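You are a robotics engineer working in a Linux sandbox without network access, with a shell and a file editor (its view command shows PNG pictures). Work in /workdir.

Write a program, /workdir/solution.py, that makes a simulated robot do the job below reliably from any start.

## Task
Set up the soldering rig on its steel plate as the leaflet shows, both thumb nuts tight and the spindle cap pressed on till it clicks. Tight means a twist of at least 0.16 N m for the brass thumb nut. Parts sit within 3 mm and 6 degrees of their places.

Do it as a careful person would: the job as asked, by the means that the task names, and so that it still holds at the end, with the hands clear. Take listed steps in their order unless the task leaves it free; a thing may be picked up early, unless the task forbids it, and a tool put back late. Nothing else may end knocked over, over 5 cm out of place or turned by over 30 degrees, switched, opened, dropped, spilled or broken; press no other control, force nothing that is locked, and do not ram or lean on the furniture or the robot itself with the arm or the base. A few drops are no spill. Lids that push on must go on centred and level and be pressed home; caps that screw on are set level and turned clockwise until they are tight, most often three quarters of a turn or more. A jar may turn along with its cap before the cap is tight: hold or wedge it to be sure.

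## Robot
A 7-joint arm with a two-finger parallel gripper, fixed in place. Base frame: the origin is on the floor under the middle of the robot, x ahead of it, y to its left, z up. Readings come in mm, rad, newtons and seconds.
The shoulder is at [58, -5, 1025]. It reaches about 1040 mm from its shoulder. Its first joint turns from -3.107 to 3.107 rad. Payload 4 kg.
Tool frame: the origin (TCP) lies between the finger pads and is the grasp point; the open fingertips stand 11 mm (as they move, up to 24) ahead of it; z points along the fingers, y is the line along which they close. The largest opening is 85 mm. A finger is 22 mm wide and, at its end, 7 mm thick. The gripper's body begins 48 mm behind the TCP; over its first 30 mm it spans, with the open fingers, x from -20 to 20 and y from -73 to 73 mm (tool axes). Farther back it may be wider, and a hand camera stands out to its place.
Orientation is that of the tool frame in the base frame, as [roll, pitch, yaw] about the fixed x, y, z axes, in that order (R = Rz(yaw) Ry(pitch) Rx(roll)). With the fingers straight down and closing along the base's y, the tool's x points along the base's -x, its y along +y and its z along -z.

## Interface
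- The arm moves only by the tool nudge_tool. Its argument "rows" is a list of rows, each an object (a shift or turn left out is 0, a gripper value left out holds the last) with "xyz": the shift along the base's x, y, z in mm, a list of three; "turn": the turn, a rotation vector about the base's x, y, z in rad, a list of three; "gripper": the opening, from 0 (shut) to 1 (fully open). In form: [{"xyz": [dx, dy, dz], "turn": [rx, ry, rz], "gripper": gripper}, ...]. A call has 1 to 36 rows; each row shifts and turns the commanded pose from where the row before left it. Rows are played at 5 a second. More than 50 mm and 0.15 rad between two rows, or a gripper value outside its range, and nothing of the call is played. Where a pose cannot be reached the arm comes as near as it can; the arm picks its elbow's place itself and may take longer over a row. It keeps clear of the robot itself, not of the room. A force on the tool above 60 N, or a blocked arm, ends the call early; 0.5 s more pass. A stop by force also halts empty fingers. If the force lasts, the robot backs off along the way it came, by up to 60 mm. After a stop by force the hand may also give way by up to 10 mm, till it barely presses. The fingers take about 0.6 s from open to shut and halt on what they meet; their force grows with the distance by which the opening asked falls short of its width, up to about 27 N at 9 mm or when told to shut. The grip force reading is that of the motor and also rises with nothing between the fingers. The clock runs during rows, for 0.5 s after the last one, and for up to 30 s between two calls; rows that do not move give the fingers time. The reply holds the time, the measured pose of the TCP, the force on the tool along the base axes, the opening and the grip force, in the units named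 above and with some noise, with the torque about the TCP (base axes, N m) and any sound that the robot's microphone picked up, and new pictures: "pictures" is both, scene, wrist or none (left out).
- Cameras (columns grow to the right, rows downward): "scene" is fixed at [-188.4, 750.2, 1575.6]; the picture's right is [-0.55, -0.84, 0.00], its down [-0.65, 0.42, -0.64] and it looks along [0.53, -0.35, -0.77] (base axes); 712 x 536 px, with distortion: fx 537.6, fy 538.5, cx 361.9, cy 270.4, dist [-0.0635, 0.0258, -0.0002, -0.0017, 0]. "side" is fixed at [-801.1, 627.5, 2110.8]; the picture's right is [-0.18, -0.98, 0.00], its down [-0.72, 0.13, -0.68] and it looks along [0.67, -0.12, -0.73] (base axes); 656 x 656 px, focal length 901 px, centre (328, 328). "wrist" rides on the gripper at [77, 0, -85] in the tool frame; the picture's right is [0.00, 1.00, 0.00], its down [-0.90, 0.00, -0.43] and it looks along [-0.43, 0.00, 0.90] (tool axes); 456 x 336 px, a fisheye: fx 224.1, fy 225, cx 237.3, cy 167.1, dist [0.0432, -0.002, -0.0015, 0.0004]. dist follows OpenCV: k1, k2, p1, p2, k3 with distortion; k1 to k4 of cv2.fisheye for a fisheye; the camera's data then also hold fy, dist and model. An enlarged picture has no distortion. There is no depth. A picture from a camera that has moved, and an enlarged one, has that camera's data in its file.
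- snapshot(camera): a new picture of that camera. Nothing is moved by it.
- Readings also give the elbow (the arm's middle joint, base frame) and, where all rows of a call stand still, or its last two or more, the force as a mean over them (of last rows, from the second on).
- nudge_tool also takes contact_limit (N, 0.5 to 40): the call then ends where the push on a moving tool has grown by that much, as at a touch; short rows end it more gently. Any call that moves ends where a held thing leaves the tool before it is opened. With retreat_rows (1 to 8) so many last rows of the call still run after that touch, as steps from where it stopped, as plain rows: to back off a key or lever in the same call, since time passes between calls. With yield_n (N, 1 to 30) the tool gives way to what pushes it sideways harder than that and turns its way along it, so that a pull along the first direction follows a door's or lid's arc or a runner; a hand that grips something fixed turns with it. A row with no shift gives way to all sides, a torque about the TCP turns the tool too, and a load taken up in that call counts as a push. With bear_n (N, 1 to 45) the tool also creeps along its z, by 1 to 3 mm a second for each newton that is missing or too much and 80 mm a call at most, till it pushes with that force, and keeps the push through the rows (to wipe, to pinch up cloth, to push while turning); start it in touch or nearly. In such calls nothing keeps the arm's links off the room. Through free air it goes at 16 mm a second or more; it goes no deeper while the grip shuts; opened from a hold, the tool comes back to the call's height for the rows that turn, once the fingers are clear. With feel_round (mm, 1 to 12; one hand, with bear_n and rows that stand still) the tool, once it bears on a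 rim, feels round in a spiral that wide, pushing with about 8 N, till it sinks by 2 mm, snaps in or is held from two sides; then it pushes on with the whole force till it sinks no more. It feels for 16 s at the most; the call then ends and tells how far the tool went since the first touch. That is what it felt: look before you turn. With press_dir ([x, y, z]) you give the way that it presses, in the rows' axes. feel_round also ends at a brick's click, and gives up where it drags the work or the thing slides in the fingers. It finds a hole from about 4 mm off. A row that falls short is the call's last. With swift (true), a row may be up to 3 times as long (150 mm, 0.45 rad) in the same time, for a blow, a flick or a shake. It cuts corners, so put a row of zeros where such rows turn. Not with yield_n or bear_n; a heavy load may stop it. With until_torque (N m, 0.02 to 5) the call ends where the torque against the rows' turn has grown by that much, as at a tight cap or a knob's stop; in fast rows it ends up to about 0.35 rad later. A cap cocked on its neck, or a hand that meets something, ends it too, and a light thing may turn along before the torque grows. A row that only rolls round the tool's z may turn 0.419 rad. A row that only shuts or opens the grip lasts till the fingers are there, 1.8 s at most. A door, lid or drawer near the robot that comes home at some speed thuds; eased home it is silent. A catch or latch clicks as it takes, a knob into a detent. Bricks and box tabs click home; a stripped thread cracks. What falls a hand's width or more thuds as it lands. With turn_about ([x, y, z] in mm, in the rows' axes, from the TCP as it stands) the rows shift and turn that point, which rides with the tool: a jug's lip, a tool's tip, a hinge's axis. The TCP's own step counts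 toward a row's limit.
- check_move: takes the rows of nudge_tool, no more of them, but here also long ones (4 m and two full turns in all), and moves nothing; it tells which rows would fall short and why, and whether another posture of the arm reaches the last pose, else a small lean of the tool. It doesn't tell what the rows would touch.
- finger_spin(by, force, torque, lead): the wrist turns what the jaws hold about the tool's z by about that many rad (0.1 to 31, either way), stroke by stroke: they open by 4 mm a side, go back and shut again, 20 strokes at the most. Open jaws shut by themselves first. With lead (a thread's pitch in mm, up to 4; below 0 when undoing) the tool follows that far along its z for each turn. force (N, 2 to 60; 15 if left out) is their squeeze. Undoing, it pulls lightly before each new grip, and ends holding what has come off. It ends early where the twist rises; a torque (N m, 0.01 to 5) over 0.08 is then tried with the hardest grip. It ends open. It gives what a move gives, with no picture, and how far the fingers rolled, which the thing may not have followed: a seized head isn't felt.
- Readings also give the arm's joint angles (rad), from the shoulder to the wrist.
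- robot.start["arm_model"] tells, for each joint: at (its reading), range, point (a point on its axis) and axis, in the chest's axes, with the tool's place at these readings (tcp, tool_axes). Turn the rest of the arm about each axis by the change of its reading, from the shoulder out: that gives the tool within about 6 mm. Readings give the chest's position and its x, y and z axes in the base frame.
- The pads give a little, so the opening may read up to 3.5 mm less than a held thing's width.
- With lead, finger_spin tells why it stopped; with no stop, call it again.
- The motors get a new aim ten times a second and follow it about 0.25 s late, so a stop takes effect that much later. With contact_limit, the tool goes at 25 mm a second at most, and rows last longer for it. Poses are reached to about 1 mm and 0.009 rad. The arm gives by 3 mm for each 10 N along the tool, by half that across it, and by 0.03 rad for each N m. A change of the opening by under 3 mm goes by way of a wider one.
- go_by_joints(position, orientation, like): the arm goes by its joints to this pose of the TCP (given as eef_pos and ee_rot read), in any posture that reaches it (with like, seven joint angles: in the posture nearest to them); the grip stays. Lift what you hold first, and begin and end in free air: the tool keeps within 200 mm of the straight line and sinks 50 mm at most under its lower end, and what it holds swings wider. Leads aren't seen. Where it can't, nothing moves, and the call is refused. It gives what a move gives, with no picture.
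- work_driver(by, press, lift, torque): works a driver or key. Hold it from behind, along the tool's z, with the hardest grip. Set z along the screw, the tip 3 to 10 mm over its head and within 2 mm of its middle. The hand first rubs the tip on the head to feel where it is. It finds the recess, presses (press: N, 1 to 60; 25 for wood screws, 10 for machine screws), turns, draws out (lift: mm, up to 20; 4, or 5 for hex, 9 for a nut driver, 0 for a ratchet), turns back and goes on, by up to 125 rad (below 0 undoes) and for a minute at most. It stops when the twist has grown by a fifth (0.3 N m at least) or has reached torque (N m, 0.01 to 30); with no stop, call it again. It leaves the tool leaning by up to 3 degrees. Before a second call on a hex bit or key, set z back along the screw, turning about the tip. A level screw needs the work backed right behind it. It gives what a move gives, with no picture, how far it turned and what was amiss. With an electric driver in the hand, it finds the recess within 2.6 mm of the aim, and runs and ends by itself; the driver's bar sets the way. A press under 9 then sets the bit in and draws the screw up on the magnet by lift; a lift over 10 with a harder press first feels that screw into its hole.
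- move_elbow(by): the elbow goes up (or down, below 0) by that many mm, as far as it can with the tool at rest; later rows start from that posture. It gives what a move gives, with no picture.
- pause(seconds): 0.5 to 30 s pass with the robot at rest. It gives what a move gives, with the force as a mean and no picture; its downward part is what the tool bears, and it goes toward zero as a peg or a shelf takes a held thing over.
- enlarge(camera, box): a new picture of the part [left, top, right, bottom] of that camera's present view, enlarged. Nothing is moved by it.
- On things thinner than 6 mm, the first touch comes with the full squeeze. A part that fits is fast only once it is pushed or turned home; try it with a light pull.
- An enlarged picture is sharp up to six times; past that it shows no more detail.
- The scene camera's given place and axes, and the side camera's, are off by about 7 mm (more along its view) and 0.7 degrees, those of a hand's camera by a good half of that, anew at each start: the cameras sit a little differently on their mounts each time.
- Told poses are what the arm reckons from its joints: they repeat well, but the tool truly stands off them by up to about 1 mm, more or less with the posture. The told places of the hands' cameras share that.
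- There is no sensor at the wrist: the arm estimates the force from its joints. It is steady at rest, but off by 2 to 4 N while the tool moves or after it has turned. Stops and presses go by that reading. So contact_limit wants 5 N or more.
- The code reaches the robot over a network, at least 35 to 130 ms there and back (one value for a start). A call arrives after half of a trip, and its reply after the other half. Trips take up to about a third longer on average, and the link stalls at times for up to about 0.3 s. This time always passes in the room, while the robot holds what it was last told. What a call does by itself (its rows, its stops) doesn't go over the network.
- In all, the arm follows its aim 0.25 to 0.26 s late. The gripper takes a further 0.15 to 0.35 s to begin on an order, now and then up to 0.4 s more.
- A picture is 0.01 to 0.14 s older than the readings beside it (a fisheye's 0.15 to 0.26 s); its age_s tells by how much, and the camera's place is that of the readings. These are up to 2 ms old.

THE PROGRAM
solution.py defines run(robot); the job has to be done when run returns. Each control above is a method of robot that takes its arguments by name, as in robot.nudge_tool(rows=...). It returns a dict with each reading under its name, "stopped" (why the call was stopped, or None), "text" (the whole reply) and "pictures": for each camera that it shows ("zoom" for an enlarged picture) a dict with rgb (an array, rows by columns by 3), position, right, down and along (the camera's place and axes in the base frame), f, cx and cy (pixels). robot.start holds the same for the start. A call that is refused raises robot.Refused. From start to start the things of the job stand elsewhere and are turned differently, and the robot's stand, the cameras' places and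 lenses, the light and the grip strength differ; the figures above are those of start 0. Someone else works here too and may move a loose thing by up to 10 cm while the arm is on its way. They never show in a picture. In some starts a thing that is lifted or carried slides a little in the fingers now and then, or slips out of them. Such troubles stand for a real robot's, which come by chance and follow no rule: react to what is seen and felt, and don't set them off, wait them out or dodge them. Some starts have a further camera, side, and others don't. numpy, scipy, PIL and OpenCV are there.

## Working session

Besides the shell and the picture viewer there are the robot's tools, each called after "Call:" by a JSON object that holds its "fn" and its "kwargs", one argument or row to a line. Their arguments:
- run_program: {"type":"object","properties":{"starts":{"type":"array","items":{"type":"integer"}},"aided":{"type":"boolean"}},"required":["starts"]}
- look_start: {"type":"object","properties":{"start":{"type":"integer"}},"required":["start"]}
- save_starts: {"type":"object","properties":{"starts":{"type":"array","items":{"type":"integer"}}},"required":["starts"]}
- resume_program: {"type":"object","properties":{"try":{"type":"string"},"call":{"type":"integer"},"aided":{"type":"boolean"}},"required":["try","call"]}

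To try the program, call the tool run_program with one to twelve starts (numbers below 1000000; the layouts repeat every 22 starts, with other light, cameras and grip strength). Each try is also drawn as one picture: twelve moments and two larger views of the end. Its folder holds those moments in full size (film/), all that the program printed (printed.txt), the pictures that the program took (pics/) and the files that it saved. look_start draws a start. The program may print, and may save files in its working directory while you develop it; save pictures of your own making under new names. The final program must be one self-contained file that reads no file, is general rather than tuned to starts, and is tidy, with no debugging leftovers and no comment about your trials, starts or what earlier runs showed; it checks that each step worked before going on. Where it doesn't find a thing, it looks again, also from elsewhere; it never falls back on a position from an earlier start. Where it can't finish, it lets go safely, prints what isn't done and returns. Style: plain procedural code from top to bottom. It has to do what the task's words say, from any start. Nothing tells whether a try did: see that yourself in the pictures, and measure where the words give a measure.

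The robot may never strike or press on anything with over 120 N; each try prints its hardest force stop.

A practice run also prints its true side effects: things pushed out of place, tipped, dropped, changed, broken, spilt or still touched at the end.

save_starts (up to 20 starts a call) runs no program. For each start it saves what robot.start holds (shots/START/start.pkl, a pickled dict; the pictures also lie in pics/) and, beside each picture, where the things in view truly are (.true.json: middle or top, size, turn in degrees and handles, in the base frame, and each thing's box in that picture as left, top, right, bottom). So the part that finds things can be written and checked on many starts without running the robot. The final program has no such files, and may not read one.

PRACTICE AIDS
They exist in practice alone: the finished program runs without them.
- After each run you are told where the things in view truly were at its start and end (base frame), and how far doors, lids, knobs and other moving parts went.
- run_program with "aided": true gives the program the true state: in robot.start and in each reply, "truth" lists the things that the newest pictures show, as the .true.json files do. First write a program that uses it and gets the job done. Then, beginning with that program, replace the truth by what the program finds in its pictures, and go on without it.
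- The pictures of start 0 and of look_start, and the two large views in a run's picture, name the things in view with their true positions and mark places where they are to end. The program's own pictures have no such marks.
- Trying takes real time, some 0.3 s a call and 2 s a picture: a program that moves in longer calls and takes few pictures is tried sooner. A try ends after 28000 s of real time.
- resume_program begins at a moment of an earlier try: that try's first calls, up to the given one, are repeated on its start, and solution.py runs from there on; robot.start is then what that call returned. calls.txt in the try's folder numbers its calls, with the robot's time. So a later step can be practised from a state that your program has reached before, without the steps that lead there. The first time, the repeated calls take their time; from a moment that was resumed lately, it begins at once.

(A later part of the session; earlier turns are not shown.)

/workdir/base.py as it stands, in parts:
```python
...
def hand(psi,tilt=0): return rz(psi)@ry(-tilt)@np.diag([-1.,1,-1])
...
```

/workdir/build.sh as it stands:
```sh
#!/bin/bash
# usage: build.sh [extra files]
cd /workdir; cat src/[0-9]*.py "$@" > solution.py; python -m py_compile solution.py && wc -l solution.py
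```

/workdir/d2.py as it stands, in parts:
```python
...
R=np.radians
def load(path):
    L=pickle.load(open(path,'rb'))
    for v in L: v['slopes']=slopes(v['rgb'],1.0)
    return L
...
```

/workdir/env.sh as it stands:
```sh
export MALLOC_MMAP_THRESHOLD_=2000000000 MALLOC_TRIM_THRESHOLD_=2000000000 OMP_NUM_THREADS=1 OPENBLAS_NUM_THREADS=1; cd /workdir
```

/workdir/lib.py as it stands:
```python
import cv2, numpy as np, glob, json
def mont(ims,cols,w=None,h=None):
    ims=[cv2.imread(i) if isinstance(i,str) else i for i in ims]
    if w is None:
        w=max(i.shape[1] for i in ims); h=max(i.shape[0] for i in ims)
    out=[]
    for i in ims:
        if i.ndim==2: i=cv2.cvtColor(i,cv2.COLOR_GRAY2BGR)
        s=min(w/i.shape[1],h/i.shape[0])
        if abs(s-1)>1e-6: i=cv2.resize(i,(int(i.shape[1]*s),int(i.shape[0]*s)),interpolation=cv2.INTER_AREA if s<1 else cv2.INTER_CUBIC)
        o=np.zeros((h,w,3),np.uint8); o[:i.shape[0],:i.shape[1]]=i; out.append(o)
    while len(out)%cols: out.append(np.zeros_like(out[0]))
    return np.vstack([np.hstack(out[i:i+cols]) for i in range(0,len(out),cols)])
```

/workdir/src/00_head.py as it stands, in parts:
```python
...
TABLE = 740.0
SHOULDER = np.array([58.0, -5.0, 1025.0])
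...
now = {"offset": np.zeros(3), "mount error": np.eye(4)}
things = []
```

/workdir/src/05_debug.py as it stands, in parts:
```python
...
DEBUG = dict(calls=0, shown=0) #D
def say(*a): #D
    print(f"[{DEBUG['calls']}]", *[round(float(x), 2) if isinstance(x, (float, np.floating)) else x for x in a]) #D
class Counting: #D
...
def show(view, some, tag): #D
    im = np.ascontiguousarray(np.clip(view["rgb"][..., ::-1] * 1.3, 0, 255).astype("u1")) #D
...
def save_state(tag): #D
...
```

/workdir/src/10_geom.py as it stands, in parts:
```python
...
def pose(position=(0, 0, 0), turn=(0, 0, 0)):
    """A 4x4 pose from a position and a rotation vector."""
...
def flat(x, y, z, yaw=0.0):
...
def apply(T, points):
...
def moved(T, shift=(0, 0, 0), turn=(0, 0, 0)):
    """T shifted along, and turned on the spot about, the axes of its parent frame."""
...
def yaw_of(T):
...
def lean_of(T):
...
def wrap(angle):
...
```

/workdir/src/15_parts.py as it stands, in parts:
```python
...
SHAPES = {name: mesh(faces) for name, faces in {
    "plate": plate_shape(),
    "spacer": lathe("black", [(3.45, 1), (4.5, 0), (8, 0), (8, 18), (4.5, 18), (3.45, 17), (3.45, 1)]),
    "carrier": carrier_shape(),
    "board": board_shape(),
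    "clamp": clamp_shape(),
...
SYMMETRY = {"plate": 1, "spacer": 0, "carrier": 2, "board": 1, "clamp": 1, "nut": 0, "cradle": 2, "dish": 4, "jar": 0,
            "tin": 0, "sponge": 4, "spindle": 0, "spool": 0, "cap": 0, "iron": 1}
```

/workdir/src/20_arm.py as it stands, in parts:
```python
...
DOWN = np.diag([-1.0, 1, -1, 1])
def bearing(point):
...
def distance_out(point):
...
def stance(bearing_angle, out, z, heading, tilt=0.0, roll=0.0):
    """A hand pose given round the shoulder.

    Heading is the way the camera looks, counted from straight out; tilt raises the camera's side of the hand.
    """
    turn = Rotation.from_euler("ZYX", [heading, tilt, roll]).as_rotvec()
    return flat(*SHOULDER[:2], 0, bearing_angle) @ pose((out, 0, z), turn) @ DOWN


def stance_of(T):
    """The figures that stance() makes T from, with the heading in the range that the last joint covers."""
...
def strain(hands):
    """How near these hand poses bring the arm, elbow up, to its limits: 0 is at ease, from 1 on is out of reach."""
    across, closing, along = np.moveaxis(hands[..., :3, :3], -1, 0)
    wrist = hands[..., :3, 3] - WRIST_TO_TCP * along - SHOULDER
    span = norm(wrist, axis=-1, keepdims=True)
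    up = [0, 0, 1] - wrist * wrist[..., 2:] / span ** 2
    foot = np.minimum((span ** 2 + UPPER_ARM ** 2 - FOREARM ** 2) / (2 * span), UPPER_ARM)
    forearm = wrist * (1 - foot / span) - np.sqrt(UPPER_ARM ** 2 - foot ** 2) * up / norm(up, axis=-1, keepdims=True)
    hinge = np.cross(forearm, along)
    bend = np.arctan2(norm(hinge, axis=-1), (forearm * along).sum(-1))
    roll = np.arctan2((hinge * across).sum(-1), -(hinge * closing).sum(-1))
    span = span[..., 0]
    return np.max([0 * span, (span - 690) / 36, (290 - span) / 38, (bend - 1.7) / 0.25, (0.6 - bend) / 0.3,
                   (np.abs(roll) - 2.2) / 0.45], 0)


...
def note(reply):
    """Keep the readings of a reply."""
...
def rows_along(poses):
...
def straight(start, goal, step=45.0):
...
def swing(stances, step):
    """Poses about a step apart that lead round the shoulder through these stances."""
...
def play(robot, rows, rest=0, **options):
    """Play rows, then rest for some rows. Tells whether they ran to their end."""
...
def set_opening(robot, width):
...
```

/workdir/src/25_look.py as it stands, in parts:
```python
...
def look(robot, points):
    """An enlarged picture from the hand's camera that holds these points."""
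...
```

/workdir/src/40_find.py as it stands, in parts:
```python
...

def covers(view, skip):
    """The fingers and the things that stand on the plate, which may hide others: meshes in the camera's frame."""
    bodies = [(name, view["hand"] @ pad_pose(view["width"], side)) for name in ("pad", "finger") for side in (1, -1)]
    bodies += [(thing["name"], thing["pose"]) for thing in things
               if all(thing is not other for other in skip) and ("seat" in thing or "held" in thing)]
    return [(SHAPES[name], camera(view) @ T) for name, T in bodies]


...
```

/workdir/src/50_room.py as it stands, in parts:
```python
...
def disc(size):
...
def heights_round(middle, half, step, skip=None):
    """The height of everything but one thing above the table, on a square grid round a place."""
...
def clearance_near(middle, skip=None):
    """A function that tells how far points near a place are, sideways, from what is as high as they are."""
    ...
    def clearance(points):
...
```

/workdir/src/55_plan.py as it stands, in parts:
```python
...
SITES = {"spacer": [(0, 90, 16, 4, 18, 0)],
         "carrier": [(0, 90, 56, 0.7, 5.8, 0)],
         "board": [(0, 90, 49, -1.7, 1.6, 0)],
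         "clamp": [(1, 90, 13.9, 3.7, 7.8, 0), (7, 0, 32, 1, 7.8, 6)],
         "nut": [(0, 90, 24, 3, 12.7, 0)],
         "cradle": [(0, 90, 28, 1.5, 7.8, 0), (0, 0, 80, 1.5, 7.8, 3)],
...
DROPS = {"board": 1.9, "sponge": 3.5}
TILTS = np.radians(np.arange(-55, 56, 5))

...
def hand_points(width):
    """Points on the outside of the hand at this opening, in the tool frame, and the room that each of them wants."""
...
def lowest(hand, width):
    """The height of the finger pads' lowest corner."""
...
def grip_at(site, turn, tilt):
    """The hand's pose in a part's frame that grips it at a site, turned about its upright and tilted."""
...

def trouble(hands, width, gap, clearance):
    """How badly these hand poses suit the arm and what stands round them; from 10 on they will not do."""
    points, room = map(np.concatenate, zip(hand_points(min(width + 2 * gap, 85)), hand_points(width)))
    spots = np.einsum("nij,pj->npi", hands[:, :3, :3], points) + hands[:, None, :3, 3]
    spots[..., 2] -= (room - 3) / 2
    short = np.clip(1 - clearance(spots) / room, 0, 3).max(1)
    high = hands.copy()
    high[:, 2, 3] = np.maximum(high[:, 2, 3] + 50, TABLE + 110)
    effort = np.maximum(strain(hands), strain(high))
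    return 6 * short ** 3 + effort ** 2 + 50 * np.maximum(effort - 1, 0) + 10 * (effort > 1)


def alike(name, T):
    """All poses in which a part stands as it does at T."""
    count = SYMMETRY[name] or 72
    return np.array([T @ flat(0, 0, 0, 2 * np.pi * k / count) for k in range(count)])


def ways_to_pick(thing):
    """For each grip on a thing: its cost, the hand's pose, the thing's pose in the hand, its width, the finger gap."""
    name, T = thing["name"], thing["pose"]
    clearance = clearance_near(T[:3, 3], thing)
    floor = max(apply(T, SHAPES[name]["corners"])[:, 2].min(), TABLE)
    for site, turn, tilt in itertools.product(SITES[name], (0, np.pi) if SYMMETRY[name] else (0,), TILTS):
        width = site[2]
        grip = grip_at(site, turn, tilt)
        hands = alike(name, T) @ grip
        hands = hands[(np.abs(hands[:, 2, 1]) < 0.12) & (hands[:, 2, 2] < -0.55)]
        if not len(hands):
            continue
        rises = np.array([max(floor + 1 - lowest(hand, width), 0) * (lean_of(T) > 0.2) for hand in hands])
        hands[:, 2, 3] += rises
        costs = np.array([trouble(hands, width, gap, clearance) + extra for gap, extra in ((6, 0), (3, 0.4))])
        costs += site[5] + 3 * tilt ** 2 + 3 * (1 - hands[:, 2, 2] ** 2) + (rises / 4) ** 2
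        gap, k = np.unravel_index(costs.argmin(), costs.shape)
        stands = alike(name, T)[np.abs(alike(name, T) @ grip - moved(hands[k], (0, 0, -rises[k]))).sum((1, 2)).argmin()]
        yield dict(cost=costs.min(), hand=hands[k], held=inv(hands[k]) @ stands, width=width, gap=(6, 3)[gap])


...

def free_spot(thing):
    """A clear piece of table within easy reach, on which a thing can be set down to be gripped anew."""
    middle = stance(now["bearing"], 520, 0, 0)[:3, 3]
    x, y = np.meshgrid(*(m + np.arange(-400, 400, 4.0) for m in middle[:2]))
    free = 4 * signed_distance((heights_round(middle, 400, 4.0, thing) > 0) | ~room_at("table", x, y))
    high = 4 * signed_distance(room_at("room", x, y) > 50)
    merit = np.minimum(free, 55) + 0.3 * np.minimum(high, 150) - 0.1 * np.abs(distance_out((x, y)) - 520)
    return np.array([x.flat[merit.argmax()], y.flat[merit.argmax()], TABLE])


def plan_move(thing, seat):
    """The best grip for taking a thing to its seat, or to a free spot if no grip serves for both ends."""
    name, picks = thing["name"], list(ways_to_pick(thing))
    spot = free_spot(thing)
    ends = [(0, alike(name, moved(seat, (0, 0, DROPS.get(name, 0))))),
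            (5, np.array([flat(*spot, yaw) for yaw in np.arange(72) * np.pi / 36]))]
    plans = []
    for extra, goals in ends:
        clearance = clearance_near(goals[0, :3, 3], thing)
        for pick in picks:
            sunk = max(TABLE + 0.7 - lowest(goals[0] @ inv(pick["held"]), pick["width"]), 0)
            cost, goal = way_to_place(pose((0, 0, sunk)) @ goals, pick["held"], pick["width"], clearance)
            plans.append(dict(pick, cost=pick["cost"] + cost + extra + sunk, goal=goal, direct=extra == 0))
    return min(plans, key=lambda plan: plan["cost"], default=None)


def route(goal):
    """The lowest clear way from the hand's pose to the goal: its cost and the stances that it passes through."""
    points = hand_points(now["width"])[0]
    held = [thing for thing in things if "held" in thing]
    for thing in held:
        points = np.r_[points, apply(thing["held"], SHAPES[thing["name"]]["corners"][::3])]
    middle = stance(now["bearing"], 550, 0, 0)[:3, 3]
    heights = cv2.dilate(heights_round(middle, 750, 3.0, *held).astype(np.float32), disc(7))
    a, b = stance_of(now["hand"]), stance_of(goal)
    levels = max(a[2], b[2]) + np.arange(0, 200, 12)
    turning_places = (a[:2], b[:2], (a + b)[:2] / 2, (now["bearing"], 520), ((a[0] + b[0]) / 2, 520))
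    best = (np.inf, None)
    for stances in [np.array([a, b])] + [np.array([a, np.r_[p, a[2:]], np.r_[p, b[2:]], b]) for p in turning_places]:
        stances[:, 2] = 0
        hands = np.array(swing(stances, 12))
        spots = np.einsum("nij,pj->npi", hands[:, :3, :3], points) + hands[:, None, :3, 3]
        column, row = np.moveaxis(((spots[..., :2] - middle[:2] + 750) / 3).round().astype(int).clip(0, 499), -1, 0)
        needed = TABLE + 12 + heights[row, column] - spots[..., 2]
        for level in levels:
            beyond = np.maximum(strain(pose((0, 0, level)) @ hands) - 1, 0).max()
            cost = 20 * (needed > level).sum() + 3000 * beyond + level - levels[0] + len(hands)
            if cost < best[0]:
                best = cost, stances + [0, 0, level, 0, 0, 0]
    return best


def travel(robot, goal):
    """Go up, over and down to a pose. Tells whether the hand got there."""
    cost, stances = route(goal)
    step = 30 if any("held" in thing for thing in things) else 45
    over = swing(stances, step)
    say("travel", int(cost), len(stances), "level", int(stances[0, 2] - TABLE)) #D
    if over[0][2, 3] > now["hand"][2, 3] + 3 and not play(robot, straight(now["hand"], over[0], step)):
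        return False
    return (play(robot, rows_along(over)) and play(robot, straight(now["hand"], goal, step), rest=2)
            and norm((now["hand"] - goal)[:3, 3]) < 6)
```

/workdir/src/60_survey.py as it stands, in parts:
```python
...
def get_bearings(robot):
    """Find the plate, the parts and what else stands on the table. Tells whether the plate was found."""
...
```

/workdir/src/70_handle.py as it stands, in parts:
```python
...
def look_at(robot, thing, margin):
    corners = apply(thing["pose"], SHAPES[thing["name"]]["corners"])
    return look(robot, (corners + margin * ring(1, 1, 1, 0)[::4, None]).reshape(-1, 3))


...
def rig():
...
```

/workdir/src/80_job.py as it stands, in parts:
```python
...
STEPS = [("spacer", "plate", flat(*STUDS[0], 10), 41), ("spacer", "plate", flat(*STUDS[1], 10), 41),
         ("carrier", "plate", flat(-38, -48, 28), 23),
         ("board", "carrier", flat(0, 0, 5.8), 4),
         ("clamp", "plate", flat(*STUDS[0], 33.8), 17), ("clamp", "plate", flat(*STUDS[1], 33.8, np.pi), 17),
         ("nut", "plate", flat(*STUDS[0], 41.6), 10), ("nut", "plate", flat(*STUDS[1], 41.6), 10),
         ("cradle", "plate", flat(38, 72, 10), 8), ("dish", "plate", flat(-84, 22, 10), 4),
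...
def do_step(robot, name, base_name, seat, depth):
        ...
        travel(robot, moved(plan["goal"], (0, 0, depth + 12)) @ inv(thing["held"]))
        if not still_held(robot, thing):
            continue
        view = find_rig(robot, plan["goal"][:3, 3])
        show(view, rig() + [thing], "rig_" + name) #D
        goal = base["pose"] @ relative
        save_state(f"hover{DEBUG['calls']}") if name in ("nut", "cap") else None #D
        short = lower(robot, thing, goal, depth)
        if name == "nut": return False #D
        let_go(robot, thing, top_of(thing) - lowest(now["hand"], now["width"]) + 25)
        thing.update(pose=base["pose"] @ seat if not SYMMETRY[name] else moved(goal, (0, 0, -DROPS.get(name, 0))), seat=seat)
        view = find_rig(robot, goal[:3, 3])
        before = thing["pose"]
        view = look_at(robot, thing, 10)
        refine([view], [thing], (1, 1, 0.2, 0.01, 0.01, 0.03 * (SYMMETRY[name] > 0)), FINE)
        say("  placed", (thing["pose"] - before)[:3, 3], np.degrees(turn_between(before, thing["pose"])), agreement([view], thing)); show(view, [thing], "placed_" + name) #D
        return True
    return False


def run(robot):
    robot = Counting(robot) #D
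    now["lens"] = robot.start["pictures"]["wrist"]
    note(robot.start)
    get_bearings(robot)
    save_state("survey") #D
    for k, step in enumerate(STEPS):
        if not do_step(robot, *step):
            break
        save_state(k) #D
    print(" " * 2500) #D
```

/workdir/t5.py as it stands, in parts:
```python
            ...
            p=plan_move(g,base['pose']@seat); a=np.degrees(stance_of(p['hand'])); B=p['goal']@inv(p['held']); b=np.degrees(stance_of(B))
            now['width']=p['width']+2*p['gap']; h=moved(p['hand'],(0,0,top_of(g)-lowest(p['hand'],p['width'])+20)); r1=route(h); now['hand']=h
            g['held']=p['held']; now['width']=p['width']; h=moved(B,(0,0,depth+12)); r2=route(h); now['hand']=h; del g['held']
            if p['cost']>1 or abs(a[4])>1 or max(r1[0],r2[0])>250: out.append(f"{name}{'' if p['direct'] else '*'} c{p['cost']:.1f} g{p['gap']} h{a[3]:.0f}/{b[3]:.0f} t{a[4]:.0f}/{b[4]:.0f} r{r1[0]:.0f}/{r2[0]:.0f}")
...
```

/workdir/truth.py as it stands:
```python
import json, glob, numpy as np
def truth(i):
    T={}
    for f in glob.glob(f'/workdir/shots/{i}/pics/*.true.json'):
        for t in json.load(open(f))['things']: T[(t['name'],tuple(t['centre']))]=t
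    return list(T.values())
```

```bash
. /workdir/env.sh && python - <<'E'
s=open('src/55_plan.py').read()
a=s.index('def trouble'); b=s.index('def alike')
s=s[:a]+'''def spread_out(hands, points):
    """The places of points on the hand, for each of these hand poses."""
    return points @ hands[:, :3, :3].transpose(0, 2, 1) + hands[:, None, :3, 3]


def trouble(hands, width, gap, clearance):
    """How badly these hand poses suit the arm and what stands round them; from 10 on they will not do."""
    points, room = map(np.concatenate, zip(hand_points(min(width + 2 * gap, 85)), hand_points(width)))
    spots = spread_out(hands, points)
    spots[..., 2] += 3 - 0.7 * room
    short = np.clip(1 - clearance(spots) / room, 0, 3).max(1)
    high = hands.copy()
    high[:, 2, 3] = np.maximum(high[:, 2, 3] + 50, TABLE + 110)
    effort = np.maximum(strain(hands), strain(high))
    return 6 * short ** 3 + effort ** 2 + 50 * np.maximum(effort - 1, 0) + 10 * (effort > 1)


'''+s[b:]
a=s.index('def ways_to_pick'); b=s.index('def free_spot')
s=s[:a]+'''def way_to_pick(thing, grip, width, clearance):
    """The best use of a grip on a thing as it lies: its cost, the hand's pose, the thing's pose in the hand."""
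    poses = alike(thing["name"], thing["pose"])
    hands = poses @ grip
    level = (np.abs(hands[:, 2, 1]) < 0.12) & (hands[:, 2, 2] < -0.55)
    if not level.any():
        return dict(cost=np.inf)
    poses, hands, rises = poses[level], hands[level], 0
    if lean_of(thing["pose"]) > 0.2:
        floor = max(corners_of(thing)[:, 2].min(), TABLE)
        rises = np.maximum(floor + 1 - np.array([lowest(hand, width) for hand in hands]), 0)
    hands[:, 2, 3] += rises
    costs = np.array([trouble(hands, width, gap, clearance) + (gap < 6) * 0.4 for gap in GAPS])
    costs += 3 * (1 - hands[:, 2, 2] ** 2) + (rises / 4) ** 2
    gap, k = np.unravel_index(costs.argmin(), costs.shape)
    return dict(cost=costs.min(), hand=hands[k], held=inv(hands[k]) @ poses[k], width=width, gap=GAPS[gap])


'''+s[b:]
a=s.index('def plan_move'); b=s.index('def travel')
s=s[:a]+'''def plan_move(thing, seat):
    """The best grip for taking a thing to its seat, or to a free spot if no grip serves for both ends."""
    name, best = thing["name"], dict(cost=np.inf)
    at_pick = clearance_near(thing["pose"][:3, 3], thing)
    for detour in (0, 5):
        if detour > best["cost"]:
            break
        goals = alike(name, moved(seat, (0, 0, DROPS.get(name, 0))))
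        if detour:
            goals = np.array([flat(*spot, yaw) for spot in [free_spot(thing)] for yaw in np.arange(72) * np.pi / 36])
        at_goal = clearance_near(goals[0, :3, 3], thing)
        for tilt, site, turn in itertools.product(TILTS, SITES[name], (0, np.pi) if SYMMETRY[name] else (0,)):
            cost = detour + site[5] + 3 * tilt ** 2 + (tilt != 0) * (3 if name == "nut" and not detour else 0.3)
            pick = way_to_pick(thing, grip_at(site, turn, tilt), site[2], at_pick) if cost < best["cost"] else best
            if cost + pick["cost"] < best["cost"]:
                sunk = max(TABLE + 0.7 - lowest(goals[0] @ inv(pick["held"]), site[2]), 0)
                costs = trouble(pose((0, 0, sunk)) @ goals @ inv(pick["held"]), site[2], 3, at_goal)
                cost += pick["cost"] + sunk + costs.min()
                if cost < best["cost"]:
                    best = dict(pick, cost=cost, goal=pose((0, 0, sunk)) @ goals[costs.argmin()], direct=not detour)
    return best


def route(goal, step):
    """The lowest clear way from above the hand's pose to above the goal, as poses about a step apart."""
    points = hand_points(round(now["width"]))[0]
    held = [thing for thing in things if "held" in thing]
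    for thing in held:
        points = np.r_[points, apply(thing["held"], SHAPES[thing["name"]]["corners"][::3])]
    middle = stance(now["bearing"], 550, 0, 0)[:3, 3]
    heights = cv2.dilate(heights_round(middle, 750, 3.0, *held).astype(np.float32), disc(7))
    a, b = stance_of(now["hand"]), stance_of(goal)

    def way(turning_place, level, step):
        ends = np.maximum([a, b], np.where(np.arange(6) == 2, level, -np.inf))
        between = [np.r_[turning_place, ends[:, 2].mean(), end[3:]] for end in ends] if turning_place else []
        return np.array(swing([ends[0], *between, ends[1]], step))

    least, best = np.inf, None
    places = [(), a[:2], b[:2], (a + b)[:2] / 2, (now["bearing"], 520), ((a[0] + b[0]) / 2, 520)]
    for rise, place in itertools.product((0, 15, 30, 45, 65, 90, 130, 180), map(tuple, places)):
        if rise < least:
            hands = way(place, min(a[2], b[2]) + rise, 15)
            spots = spread_out(hands, points)
            column, row = np.moveaxis(((spots[..., :2] - middle[:2] + 750) / 3).round().astype(int).clip(0, 499), -1, 0)
            cost = (rise + len(hands) + 20 * (spots[..., 2] < TABLE + 12 + heights[row, column]).sum()
                    + 3000 * max(strain(hands).max() - 1, 0))
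            if cost < least:
                least, best = cost, (place, min(a[2], b[2]) + rise)
    now["route cost"] = least #D
    return way(*best, step)


def travel(robot, goal):
    """Go up, over and down to a pose. Tells whether the hand got there."""
    step = 30 if any("held" in thing for thing in things) else 45
    over = route(goal, step)
    if now["route cost"] > 200: say("  route cost", now["route cost"]) #D
    if over[0][2, 3] > now["hand"][2, 3] + 3 and not play(robot, straight(now["hand"], over[0], step)):
        return False
    return (play(robot, rows_along(over)) and play(robot, straight(now["hand"], goal, step), rest=2)
            and norm((now["hand"] - goal)[:3, 3]) < 6)


'''
s=s.replace("TILTS = np.radians(np.arange(-55, 56, 5))","TILTS = np.radians(sorted(range(-55, 56, 5), key=abs))\nGAPS = (6, 3)")
open('src/55_plan.py','w').write(s)
s=open('src/40_find.py').read()
s=s.replace('''def covers(''','''def corners_of(thing):
    return apply(thing["pose"], SHAPES[thing["name"]]["corners"])


def covers(''')
open('src/40_find.py','w').write(s)
for f in ('src/50_room.py','src/70_handle.py'):
    s=open(f).read(); s=s.replace('apply(thing["pose"], SHAPES[thing["name"]]["corners"])','corners_of(thing)'); open(f,'w').write(s)
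s=open('src/20_arm.py').read()
s=s.replace('''    turn = Rotation.from_euler("ZYX", [heading, tilt, roll]).as_rotvec()
    return flat(*SHOULDER[:2], 0, bearing_angle) @ pose((out, 0, z), turn) @ DOWN
''','''    return (flat(*SHOULDER[:2], 0, bearing_angle) @ flat(out, 0, z, heading)
            @ pose(turn=(0, tilt, 0)) @ pose(turn=(roll, 0, 0)) @ DOWN)
''')
open('src/20_arm.py','w').write(s)
s=open('t5.py').read()
s=s.replace("r1=route(h);","route(h,45); r1=[now['route cost']];").replace("r2=route(h);","route(h,45); r2=[now['route cost']];")
open('t5.py','w').write(s)
E
python t5.py 0 2 6 11; tail -n +8 /tmp/o1 /tmp/o2 | sed 's/cap d999.0 y0.00 s0.[3-9][0-9] z[-0-9.]* l0 | //; s/nut d[0-9.]* y0.00 s0.[2-9][0-9] z-*0[0-9.]* l0 | //g'
```

```text
0 101 spacer c0.5 g6 h-179/-95 t10/10 r23/60 | cradle c1.4 g6 h-314/-93 t-20/-20 r112/148 | dish c0.7 g6 h-212/-195 t10/10 r71/27
2 80 spacer c1.0 g6 h-80/-188 t20/20 r24/76 | carrier c0.5 g6 h-93/-167 t10/10 r31/60 | board* c92.6 g3 h-111/-298 t-20/-20 r3381/3472 | board c0.5 g6 h-298/-167 t10/10 r13/102 | clamp c2.2 g6 h-295/-168 t15/15 r57/75 | nut c3.7 g6 h-117/-178 t20/20 r33/101 | cradle c4.7 g6 h-156/-246 t25/25 r19/34 | dish MISSING | jar c0.4 g6 h-180/-139 t5/5 r67/47 | tin c1.9 g6 h-187/-130 t30/30 r58/60 | sponge* c77.8 g6 h-190/-263 t30/30 r91/106 | sponge c1.1 g6 h-263/-162 t20/20 r5/89 | cap c0.5 g6 h-69/-164 t-10/-10 r92/72 | iron c0.3 g6 h-174/-156 t5/5 r60/27
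6 73 nut c10.7 g3 h-233/-77 t51/-45 r170/103 | cradle c3.5 g6 h-172/-187 t10/10 r45/8 | jar c0.9 g6 h-181/-75 t15/15 r74/78 | sponge c1.0 g6 h-298/-290 t-15/-15 r98/20 | iron c0.4 g6 h-107/-98 t-5/-5 r58/39
11 51 spacer c0.7 g6 h-175/-101 t15/15 r31/55 | carrier c0.6 g6 h-117/-109 t-10/-10 r77/10 | nut c8.8 g6 h-64/-67 t23/-55 r67/72 | cradle c0.9 g6 h-54/-97 t-15/-15 r36/13 | spool c0.6 g6 h-185/-92 t-10/-10 r53/77 | cap c0.4 g6 h-180/-92 t-5/-5 r68/92
==> /tmp/o1 <==
14 True 154 [-0.    0.07 -0.03] [] plate d0.4 y0.00 s0.17 z0.2 l0 | cradle d0.6 y0.00 s0.19 z-0.4 l0
16 True 177 [ 0.01  0.01 -0.01] [] cradle d0.1 y0.00 s0.18 z-0.0 l0 | tin d0.1 y0.00 s0.17 z0.2 l0
18 True 242 [-0.04  0.06 -0.02] [] tin d449.8 y0.00 s0.18 z14.4 l38

==> /tmp/o2 <==
15 True 171 [-0.01  0.12 -0.04] [] iron d0.6 y0.00 s0.20 z-0.2 l0 | tin d0.6 y0.00 s0.18 z0.1 l0 | dish d0.6 y0.00 s0.16 z-0.2 l0
17 True 161 [-0.03  0.08 -0.03] [] dish d0.7 y0.01 s0.20 z0.1 l0 | tin d0.4 y0.00 s0.18 z0.0 l0
19 True 238 [-0.01  0.07 -0.01] [] cradle d1.4 y0.00 s0.25 z-0.1 l0 | clamp d0.3 y0.00 s0.19 z12.3 l0 | dish d0.7 y0.02 s0.18 z-0.2 l0 | tin d1.4 y0.00 s0.18 z0.0 l0 | iron d1.0 y0.00 s0.15 z-0.3 l0 | spacer d17.0 y0.00 s0.21 z24.7 l179
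```

```bash
. /workdir/env.sh && cat > t6.py <<'E'
from d2 import *
for i in range(20):
    n_,t_=pickle.load(open(f'/tmp/state{i}.pkl','rb'))
    print(i,[(g['name'],int(distance_out(g['pose'][:3,3])),int(np.degrees(wrap(yaw_of(g['pose'])-bearing(g['pose'][:3,3]))))) for g in t_ if distance_out(g['pose'][:3,3])>715 and SYMMETRY[g['name']]])
n_,t_=pickle.load(open(f'/tmp/state2.pkl','rb')); now.update(n_); things[:]=t_
for name in ('board','sponge'):
  g=[g for g in things if g['name']==name][0]; cl=clearance_near(g['pose'][:3,3],g)
  for tilt in range(-55,56,10):
    H=alike(name,g['pose'])@grip_at(SITES[name][0],0,R(tilt))
    if name=='board': H=np.r_[H,alike(name,g['pose'])@grip_at(SITES[name][0],np.pi,R(tilt))]
    print(name,tilt,strain(H),trouble(H,SITES[name][0][2],3,cl))
E
python t6.py
```

```text
0 [('cradle', 774, 45), ('dish', 740, -32)]
1 [('dish', 762, 11)]
2 [('sponge', 871, -9), ('board', 715, -110), ('cradle', 817, 113)]
3 []
4 [('sponge', 897, -15), ('dish', 727, -11)]
5 [('sponge', 784, -34)]
6 [('sponge', 732, -27)]
7 [('sponge', 916, -65), ('dish', 737, -44)]
8 []
9 [('sponge', 757, -61), ('cradle', 743, 82), ('dish', 731, -13)]
10 [('cradle', 765, 31)]
11 []
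12 [('dish', 758, -32)]
13 [('sponge', 796, -15)]
14 [('dish', 722, -35), ('cradle', 743, 60)]
15 [('sponge', 878, -58)]
16 [('sponge', 801, -31)]
17 [('sponge', 762, -47), ('iron', 736, -64), ('dish', 735, 14)]
18 [('cradle', 836, 31), ('dish', 741, -62)]
19 [('sponge', 852, -17), ('cradle', 758, -20)]
board -55 [4.4 0. ] [361.31 162.  ]
board -45 [3.71 0.  ] [160.14 162.  ]
board -35 [3. 0.] [124.97 162.  ]
board -25 [2.3 0. ] [ 92.41 162.  ]
board -15 [1.65 0.1 ] [ 94.86 162.12]
board -5 [1.06 0.53] [154.07 162.65]
board 5 [0.53 1.06] [162.65 154.07]
board 15 [0.1  1.65] [162.12  94.86]
board 25 [0.  2.3] [162.    92.41]
board 35 [0. 3.] [162.   124.97]
board 45 [0.   3.71] [162.   160.14]
board 55 [0.  4.4] [162.   199.31]
sponge -55 [ 1.13  5.02 12.34  7.36] [189.58 397.92 891.16 544.46]
sponge -45 [ 1.21  4.82 11.29  6.88] [184.09 386.88 814.25 513.67]
sponge -35 [ 1.28  4.72 10.09  6.4 ] [148.89 386.14 733.74 411.43]
sponge -25 [1.61 4.71 8.78 5.97] [151.26 389.73 647.76 305.01]
sponge -15 [2.8  4.8  7.36 5.57] [216.01 397.53 549.47 298.82]
sponge -5 [4.32 4.97 5.86 5.23] [219.49 409.5  413.92 346.22]
sponge 5 [5.86 5.23 4.32 4.97] [304.98 346.22 220.24 409.5 ]
sponge 15 [7.36 5.57 2.8  4.8 ] [406.64 298.82 130.09 397.53]
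sponge 25 [8.78 5.97 1.35 4.71] [569.98 305.01  82.55 389.73]
sponge 35 [10.09  6.4   0.08  4.72] [733.74 327.04 101.96 386.14]
sponge 45 [11.29  6.88  1.21  4.82] [814.25 424.53 184.09 386.88]
sponge 55 [12.34  7.36  1.13  5.02] [891.16 544.46 145.67 397.92]
```

```bash
. /workdir/env.sh && python - <<'E'
s=open('src/20_arm.py').read()
s=s.replace("(0.6 - bend) / 0.3","(0.5 - bend) / 0.35")
open('src/20_arm.py','w').write(s)
s=open('src/80_job.py').read()
s=s.replace('''        if name == "nut": return False #D
''','''        if name == "nut":
            for k in range(4):
                r = note(robot.finger_spin(by=20, lead=1, torque=0.22, force=15))
                say(r["text"], (now["hand"] - goal @ inv(thing["held"]))[:3, 3])
                if r["stopped"]:
                    break
        if name == "cap":
            play(robot, straight(now["hand"], moved(now["hand"], (0, 0, -15)), 2), contact_limit=25)
            say(now["text"], (now["hand"] - goal @ inv(thing["held"]))[:3, 3])
''')
a=s.index("def run(robot)")
s=s[:a]+'''def run(robot):
    robot = Counting(robot) #D
    now["lens"] = robot.start["pictures"]["wrist"]
    note(robot.start)
    try: #D
        get_bearings(robot)
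        save_state("survey") #D
        for k, step in enumerate(STEPS):
            if not do_step(robot, *step):
                break
            save_state(k) #D
    except Exception: #D
        import traceback; print(traceback.format_exc()) #D
    print(" " * 2500) #D
'''
open('src/80_job.py','w').write(s)
E
./build.sh
```

```text
1327 solution.py
```

Call:
{"fn": "run_program", "kwargs": {
  "starts": [0]
}}

```text
start 0: the program ran to its end; ended at 198 s after 116 calls; force stops 0; side effects: none; picture: runs/012_start0/film.png
truly, at the start (base frame, mm): steel base plate middle [410.0, 453.0, 765.0], turned -45.0 degrees; green carrier plate middle [311.0, 327.0, 758.0], turned -48.0 degrees; blue repair board middle [249.0, 610.0, 758.0], turned -45.0 degrees; black spacer middle [202.0, 718.0, 749.0], turned 55.0 degrees; red toe clamp middle [177.0, 593.0, 757.0], turned -45.0 degrees; black spacer middle [172.0, 677.0, 749.0], turned 147.0 degrees; red toe clamp middle [228.0, 542.0, 757.0], turned -45.0 degrees; reel spindle middle [208.0, 385.0, 767.0], turned 151.0 degrees; blue solder spool middle [445.0, 182.0, 754.0], turned 123.0 degrees; square steel dish middle [341.0, 680.0, 746.0], turned 35.0 degrees; yellow tip sponge middle [119.0, 643.0, 749.0], turned -147.0 degrees; brass wool tin middle [697.0, 263.0, 755.0], turned 23.0 degrees; shut flux jar middle [626.0, 308.0, 760.0], turned 31.0 degrees; grey iron cradle middle [742.0, 358.0, 757.0], turned -106.0 degrees; cordless iron middle [551.0, 158.0, 749.0], turned 32.0 degrees; brass thumb nut middle [526.0, 291.0, 746.0], turned 174.0 degrees
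truly, at the end (base frame, mm): steel base plate middle [410.0, 453.0, 765.0], turned -45.0 degrees; green carrier plate middle [349.0, 446.0, 779.0], turned 135.0 degrees; blue repair board middle [267.0, 630.0, 751.0], turned -45.0 degrees; black spacer middle [306.0, 490.0, 760.0], turned 111.0 degrees; red toe clamp middle [173.0, 589.0, 757.0], turned -45.0 degrees; black spacer middle [393.0, 402.0, 760.0], turned 102.0 degrees; red toe clamp middle [224.0, 538.0, 757.0], turned -45.0 degrees; reel spindle middle [208.0, 385.0, 767.0], turned 151.0 degrees; blue solder spool middle [445.0, 182.0, 754.0], turned 123.0 degrees; square steel dish middle [341.0, 680.0, 746.0], turned 35.0 degrees; yellow tip sponge middle [119.0, 643.0, 749.0], turned -147.0 degrees; brass wool tin middle [697.0, 263.0, 755.0], turned 23.0 degrees; shut flux jar middle [626.0, 308.0, 760.0], turned 31.0 degrees; grey iron cradle middle [742.0, 358.0, 757.0], turned -106.0 degrees; cordless iron middle [551.0, 158.0, 749.0], turned 32.0 degrees; brass thumb nut middle [526.0, 291.0, 746.0], turned 174.0 degrees
```

```bash
. /workdir/env.sh; grep -v "found" runs/012_start0/printed.txt | cut -c1-260 | head -120
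```

```text
[24] plate [410.3  452.06 739.82] -44.91 0.3 0.3
[24] STATE survey
[24] spacer cost 0.49 True gap 6 pick [-178.7   10.     0. ] place [-108.01   10.      0.  ]
[31]   two views [ 0. -0.  0.] [0.64 0.13 0.46] z 0.18 0.51
[31]   near view [0.61 0.15 0.46] 0.46 [0.83 0.45]
[33]   down [-0.41  0.08  0.28 -0.04 -0.09  0.07] [-1.   1.   0.9]
[34]   gripped 14.8 16 [-0.33  0.37  0.09 -0.04 -0.09  0.07] [-0.6  0.9  0.1]
[36]   in hand [-0.23  0.04  0.01] [-0.   -0.04 -0.  ] 0.28 [0.69 0.33]
[36]   in hand [-0.33  0.04  0.16] [-0.    0.01 -0.  ] 0.28 [0.69 0.33]
[40]   in hand [ 0.01  0.01 -0.02] [-0.05  0.06 -0.01] 0.32 [0.74 0.34]
[40]   in hand [ 0.07  0.01 -0.13] [-0.05  0.02 -0.01] 0.32 [0.74 0.34]
[41]   rig [ 0.84 -0.06  0.02] [-0.01  0.01  0.01] 0.2
[43]   aim [  7.34  -0.57 -42.45  -0.11  -0.18   0.09] [-0.28 -0.46 43.08] [0.8 2.1 2.8]
[44]   lowered [-0.08  0.14  0.58] [-2.  -2.6  5. ]
[47]   rig [ 0.12  0.27 -0.14] [-0.01 -0.02  0.08] 0.17
[48]   placed [0.2  0.2  0.03] [ 0.35  0.09 -0.  ] 0.27
[48] STATE 0
[48] spacer cost 0.15 True gap 6 pick [-80.46  -0.     0.  ] place [-95.2   -0.02  -0.  ]
[56]   two views [ 0. -0. -0.] [ 0.3  -0.02  0.25] z -0.16 0.58
[56]   near view [ 0.37 -0.01  0.25] 0.53 [0.87 0.51]
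[58]   down [-0.28 -0.58  1.02  0.09 -0.17 -0.43] [0.1 0.  2.8]
[59]   gripped 15.6 16 [-0.28  0.02  0.22  0.09 -0.17 -0.43] [ 0.5 -0.5  2. ]
[61]   in hand [-0.31 -0.    0.01] [-0.11  0.51 -0.03] 0.29 [0.76 0.25]
[61]   in hand [-0.41 -0.    0.16] [-0.12  0.6  -0.03] 0.29 [0.76 0.25]
[65]   in hand [-0.1   0.01  0.18] [ 0.04  0.21 -0.01] 0.32 [0.76 0.32]
[65]   in hand [-0.19 -0.03  0.34] [-0.01  0.32 -0.04] 0.33 [0.76 0.33]
[66]   rig [-0.42 -0.23  0.22] [-0.01 -0.01 -0.01] 0.23
[68]   aim [ -0.24  -0.98 -43.58  -0.11  -0.05   0.03] [-0.89 -0.42 43.59] [ 2.2 -1.  -0.3]
[69]   lowered [0.01 0.18 0.19] [-0.6 -1.2  4.7]
[72]   rig [-0.19  0.28  0.06] [0.01 0.01 0.02] 0.21
[73]   placed [0.19 0.05 0.04] [0.17 0.27 0.  ] 0.28
[73] STATE 1
[73] carrier cost 0.0 True gap 6 pick [-281.27    0.     -0.  ] place [-101.85   -0.01   -0.01]
[80]   two views [-0.   -0.    0.19] [ 0.25 -1.08 -0.18] z 14.19 0.24
[80]   near view [ 0.32 -1.06 -0.18] 0.34 [0.66 0.59]
[82]   down [-0.01  0.58  0.3   0.09  0.11  0.29] [ 1.8  1.9 -1.2]
[83]   gripped 56.0 56 [0.07 0.65 0.   0.09 0.11 0.29] [ 1.9  1.6 -1.2]
[85]   in hand [-0.28  0.05 -0.09] [-0.08  0.04 -0.17] 0.27 [0.63 0.49]
[85]   in hand [-0.26  0.05 -0.23] [-0.08  0.13 -0.16] 0.28 [0.63 0.49]
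[89]   in hand [ 0.19  0.01 -0.07] [-0.09 -0.01  0.01] 0.22 [0.59 0.41]
[89]   in hand [ 0.21  0.01 -0.21] [-0.1   0.08  0.01] 0.22 [0.59 0.41]
[90]   rig [0.34 0.25 0.25] [ 0.   -0.   -0.17] 0.26
[92]   aim [  0.1   -0.05 -25.9   -0.09  -0.13   0.27] [-0.06  0.1  25.9 ] [0.7 2.1 0.7]
[93]    > nudge_tool stopped in row 1: the force on the tool changed by as much as was asked; the commanded pose now lies on the row's line, as far along as the tool got []
[93]   lowered [-0.06  0.5   6.4 ] [-1.3  0.8  1.5]
[96]   rig [-0.38 -0.1  -0.01] [ 0.   -0.02  0.08] 0.28
[97]   placed [0.33 0.28 0.06] [0.15 0.13 0.02] 0.06
[97] STATE 2
[97] board cost 0.0 True gap 6 pick [-117.85   -0.      0.  ] place [-101.92    0.18    0.03]
[104]   two views [0.   0.   0.15] [ 0.52 -0.07  0.2 ] z 16.44 0.33
[104]   near view [ 0.59 -0.15  0.19] 0.27 [0.84 0.15]
[106]   down [-0.08 -0.24 -0.8   0.03 -0.4  -0.17] [-0.5  0.5  1.4]
[107]   gripped 11.6 49 [ 1.33  5.   -9.4  -1.18 -0.    0.06] [ 1.2  1.6 11. ]
[109] board cost 0.12 True gap 6 pick [-117.63    0.      0.  ] place [-101.92    0.18    0.03]
[116]   two views [-0.   0.   3.1] [-1.07  2.25 -0.23] z 16.2 0.01
[116]   near view [-1.33  2.28 -0.23] 0.01 [0.17 0.07]
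                                                                                                                                                                                                                                                                    
```

```bash
. /workdir/env.sh; ls runs/012_start0 | tr '\n' ' '; python -c "
from lib import *
d='runs/012_start0/'
F=sorted(glob.glob(d+'d0*.jpg'))
F=[f for f in F if any(k in f for k in('carrier','board'))]+[f for f in F if 'spacer' in f][:2]
cv2.imwrite('/tmp/a.png',mont(F[:9],3,456,400))"
```

```text
calls.txt d0031_pick_spacer.jpg d0036_hand_spacer.jpg d0040_hand_spacer.jpg d0041_rig_spacer.jpg d0048_placed_spacer.jpg d0056_pick_spacer.jpg d0061_hand_spacer.jpg d0065_hand_spacer.jpg d0066_rig_spacer.jpg d0073_placed_spacer.jpg d0080_pick_carrier.jpg d0085_hand_carrier.jpg d0089_hand_carrier.jpg d0090_rig_carrier.jpg d0097_placed_carrier.jpg d0104_pick_board.jpg d0116_pick_board.jpg film film.png pics printed.txt solution.py state_0.pkl state_1.pkl state_2.pkl state_survey.pkl 
```

View /tmp/a.png

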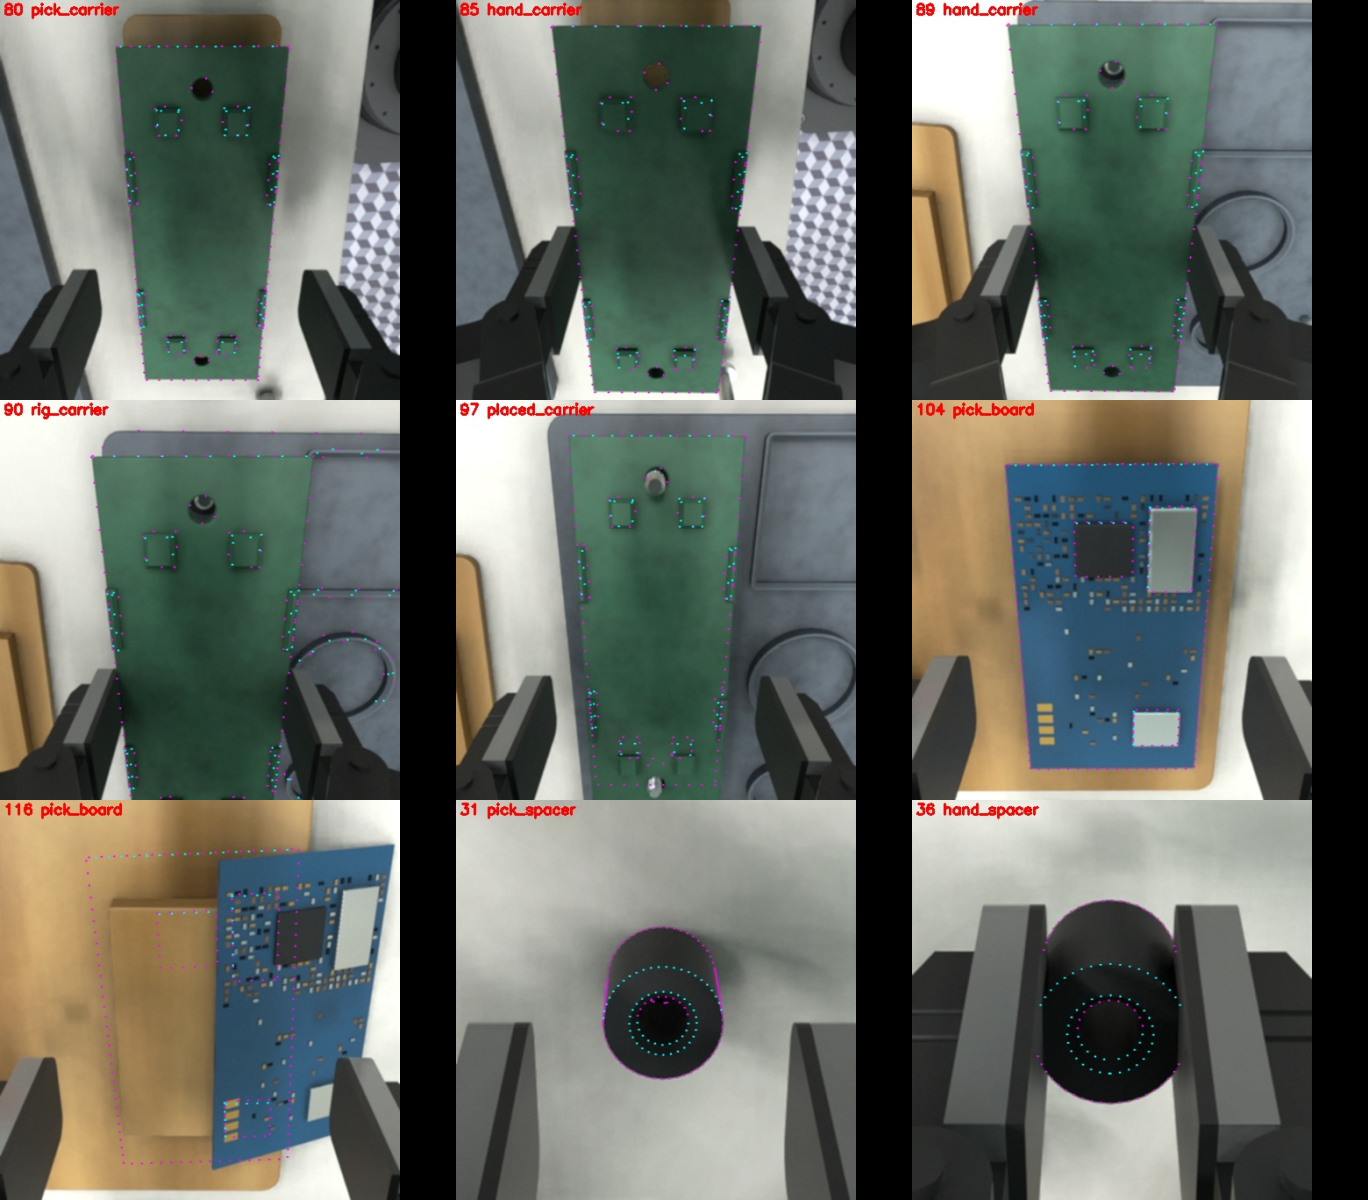

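```bash
. /workdir/env.sh; sed -n '91,96p;105,108p' runs/012_start0/calls.txt | cut -c1-420; ls runs/012_start0/film; cat > x_exp.py <<'E'
def run(robot):
    robot = Counting(robot)
    DEBUG["calls"], n_, t_ = pickle.load(open("/workdir/runs/012_start0/state_2.pkl", "rb")); now.update(n_); things[:] = t_
    note(robot.start)
    P = things[0]["pose"]
    g = P @ flat(-38, -48, 30) 
    for yaw in (np.pi / 2,):
        goal = g @ flat(0, 0, 0, yaw) @ flat(-60, 0, 60) @ pose(turn=(0, -0.75, 0)) @ DOWN
        travel(robot, goal)
        for x in (-100, 24):
            v = look(robot, apply(P, [(x + a, -48, z) for a in (-25, 25) for z in (5, 55)])); show(v, rig(), f"side{x}")
    print(" " * 2500)
E
./build.sh x_exp.py
```

```text
91 161.9 s nudge_tool
92 162.9 s nudge_tool
93 164.9 s nudge_tool
94 166.6 s nudge_tool
95 168.2 s nudge_tool
96 168.3 s enlarge
105 181.5 s nudge_tool
106 182.4 s nudge_tool
107 184.7 s nudge_tool
108 187.3 s nudge_tool
00_0s.png
01_10s.png
02_49s.png
03_66s.png
04_78s.png
05_96s.png
06_106s.png
07_118s.png
08_138s.png
09_165s.png
10_187s.png
11_198s.png
1339 solution.py
```

Call:
{"fn": "resume_program", "kwargs": {
  "try": "012_start0",
  "call": 97
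}}

```text
start 0: the program ran to its end; ended at 175 s after 4 calls; force stops 0; side effects: none; picture: runs/013_start0/film.png
truly, at the start (base frame, mm): steel base plate middle [410.0, 453.0, 765.0], turned -45.0 degrees; green carrier plate middle [311.0, 327.0, 758.0], turned -48.0 degrees; blue repair board middle [249.0, 610.0, 758.0], turned -45.0 degrees; black spacer middle [202.0, 718.0, 749.0], turned 55.0 degrees; red toe clamp middle [177.0, 593.0, 757.0], turned -45.0 degrees; black spacer middle [172.0, 677.0, 749.0], turned 147.0 degrees; red toe clamp middle [228.0, 542.0, 757.0], turned -45.0 degrees; reel spindle middle [208.0, 385.0, 767.0], turned 151.0 degrees; blue solder spool middle [445.0, 182.0, 754.0], turned 123.0 degrees; square steel dish middle [341.0, 680.0, 746.0], turned 35.0 degrees; yellow tip sponge middle [119.0, 643.0, 749.0], turned -147.0 degrees; brass wool tin middle [697.0, 263.0, 755.0], turned 23.0 degrees; shut flux jar middle [626.0, 308.0, 760.0], turned 31.0 degrees; grey iron cradle middle [742.0, 358.0, 757.0], turned -106.0 degrees; cordless iron middle [551.0, 158.0, 749.0], turned 32.0 degrees; brass thumb nut middle [526.0, 291.0, 746.0], turned 174.0 degrees
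truly, at the end (base frame, mm): steel base plate middle [410.0, 453.0, 765.0], turned -45.0 degrees; green carrier plate middle [349.0, 446.0, 779.0], turned 135.0 degrees; blue repair board middle [249.0, 610.0, 758.0], turned -45.0 degrees; black spacer middle [306.0, 490.0, 760.0], turned 111.0 degrees; red toe clamp middle [177.0, 593.0, 757.0], turned -45.0 degrees; black spacer middle [393.0, 402.0, 760.0], turned 102.0 degrees; red toe clamp middle [228.0, 542.0, 757.0], turned -45.0 degrees; reel spindle middle [208.0, 385.0, 767.0], turned 151.0 degrees; blue solder spool middle [445.0, 182.0, 754.0], turned 123.0 degrees; square steel dish middle [341.0, 680.0, 746.0], turned 35.0 degrees; yellow tip sponge middle [119.0, 643.0, 749.0], turned -147.0 degrees; brass wool tin middle [697.0, 263.0, 755.0], turned 23.0 degrees; shut flux jar middle [626.0, 308.0, 760.0], turned 31.0 degrees; grey iron cradle middle [742.0, 358.0, 757.0], turned -106.0 degrees; cordless iron middle [551.0, 158.0, 749.0], turned 32.0 degrees; brass thumb nut middle [526.0, 291.0, 746.0], turned 174.0 degrees
```

```bash
. /workdir/env.sh; head -c 600 runs/013_start0/printed.txt; python -c "
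from lib import *
d='runs/013_start0/'
F=sorted(glob.glob(d+'d0*.jpg'))
cv2.imwrite('/tmp/a.png',mont(F,2,600,450))"
```

```text
                                                                                                                                                                                                                                                                                                                                                                                                                                                                                                                                                                                                                        
```

View /tmp/a.png

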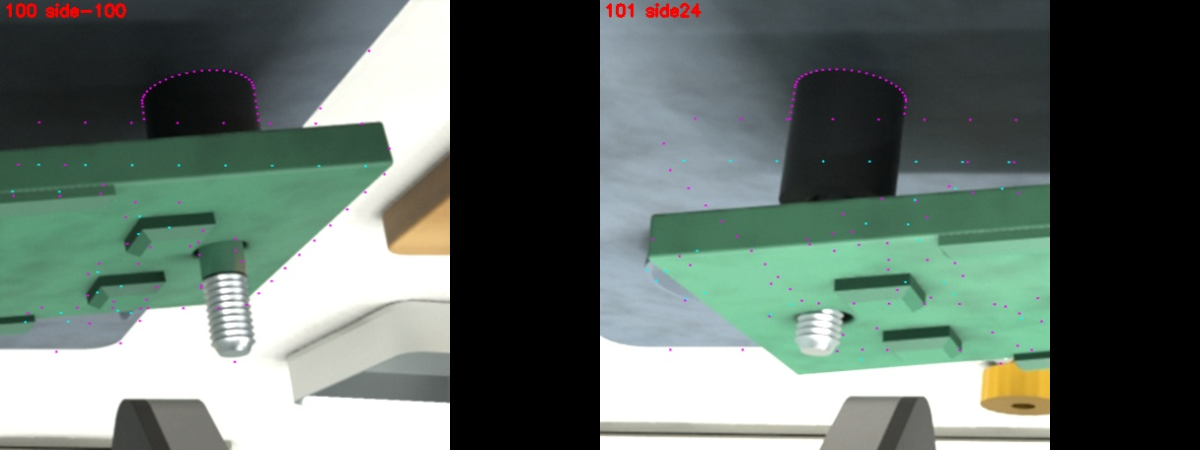

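```bash
. /workdir/env.sh; cat > x_exp.py <<'E'
def run(robot):
    robot = Counting(robot)
    DEBUG["calls"], n_, t_ = pickle.load(open("/workdir/runs/012_start0/state_2.pkl", "rb")); now.update(n_); things[:] = t_
    note(robot.start)
    b = [t for t in things if t["name"] == "board"][0]
    h0 = now["hand"]
    say(lowest(h0, 49) - TABLE, now["width"])
    def snap(tag):
        v = look(robot, apply(now["hand"], [(a, y, 22) for a in (-15, 15) for y in (-40, 40)])); show(v, [b], tag)
        say(tag, now["width"], (now["hand"] - h0)[:3, 3], now["force"])
    snap("a")
    for w in (53, 49.5, 46, 42, 0):
        set_opening(robot, w); snap(f"w{int(w)}")
E
./build.sh x_exp.py
```

```text
1340 solution.py
```

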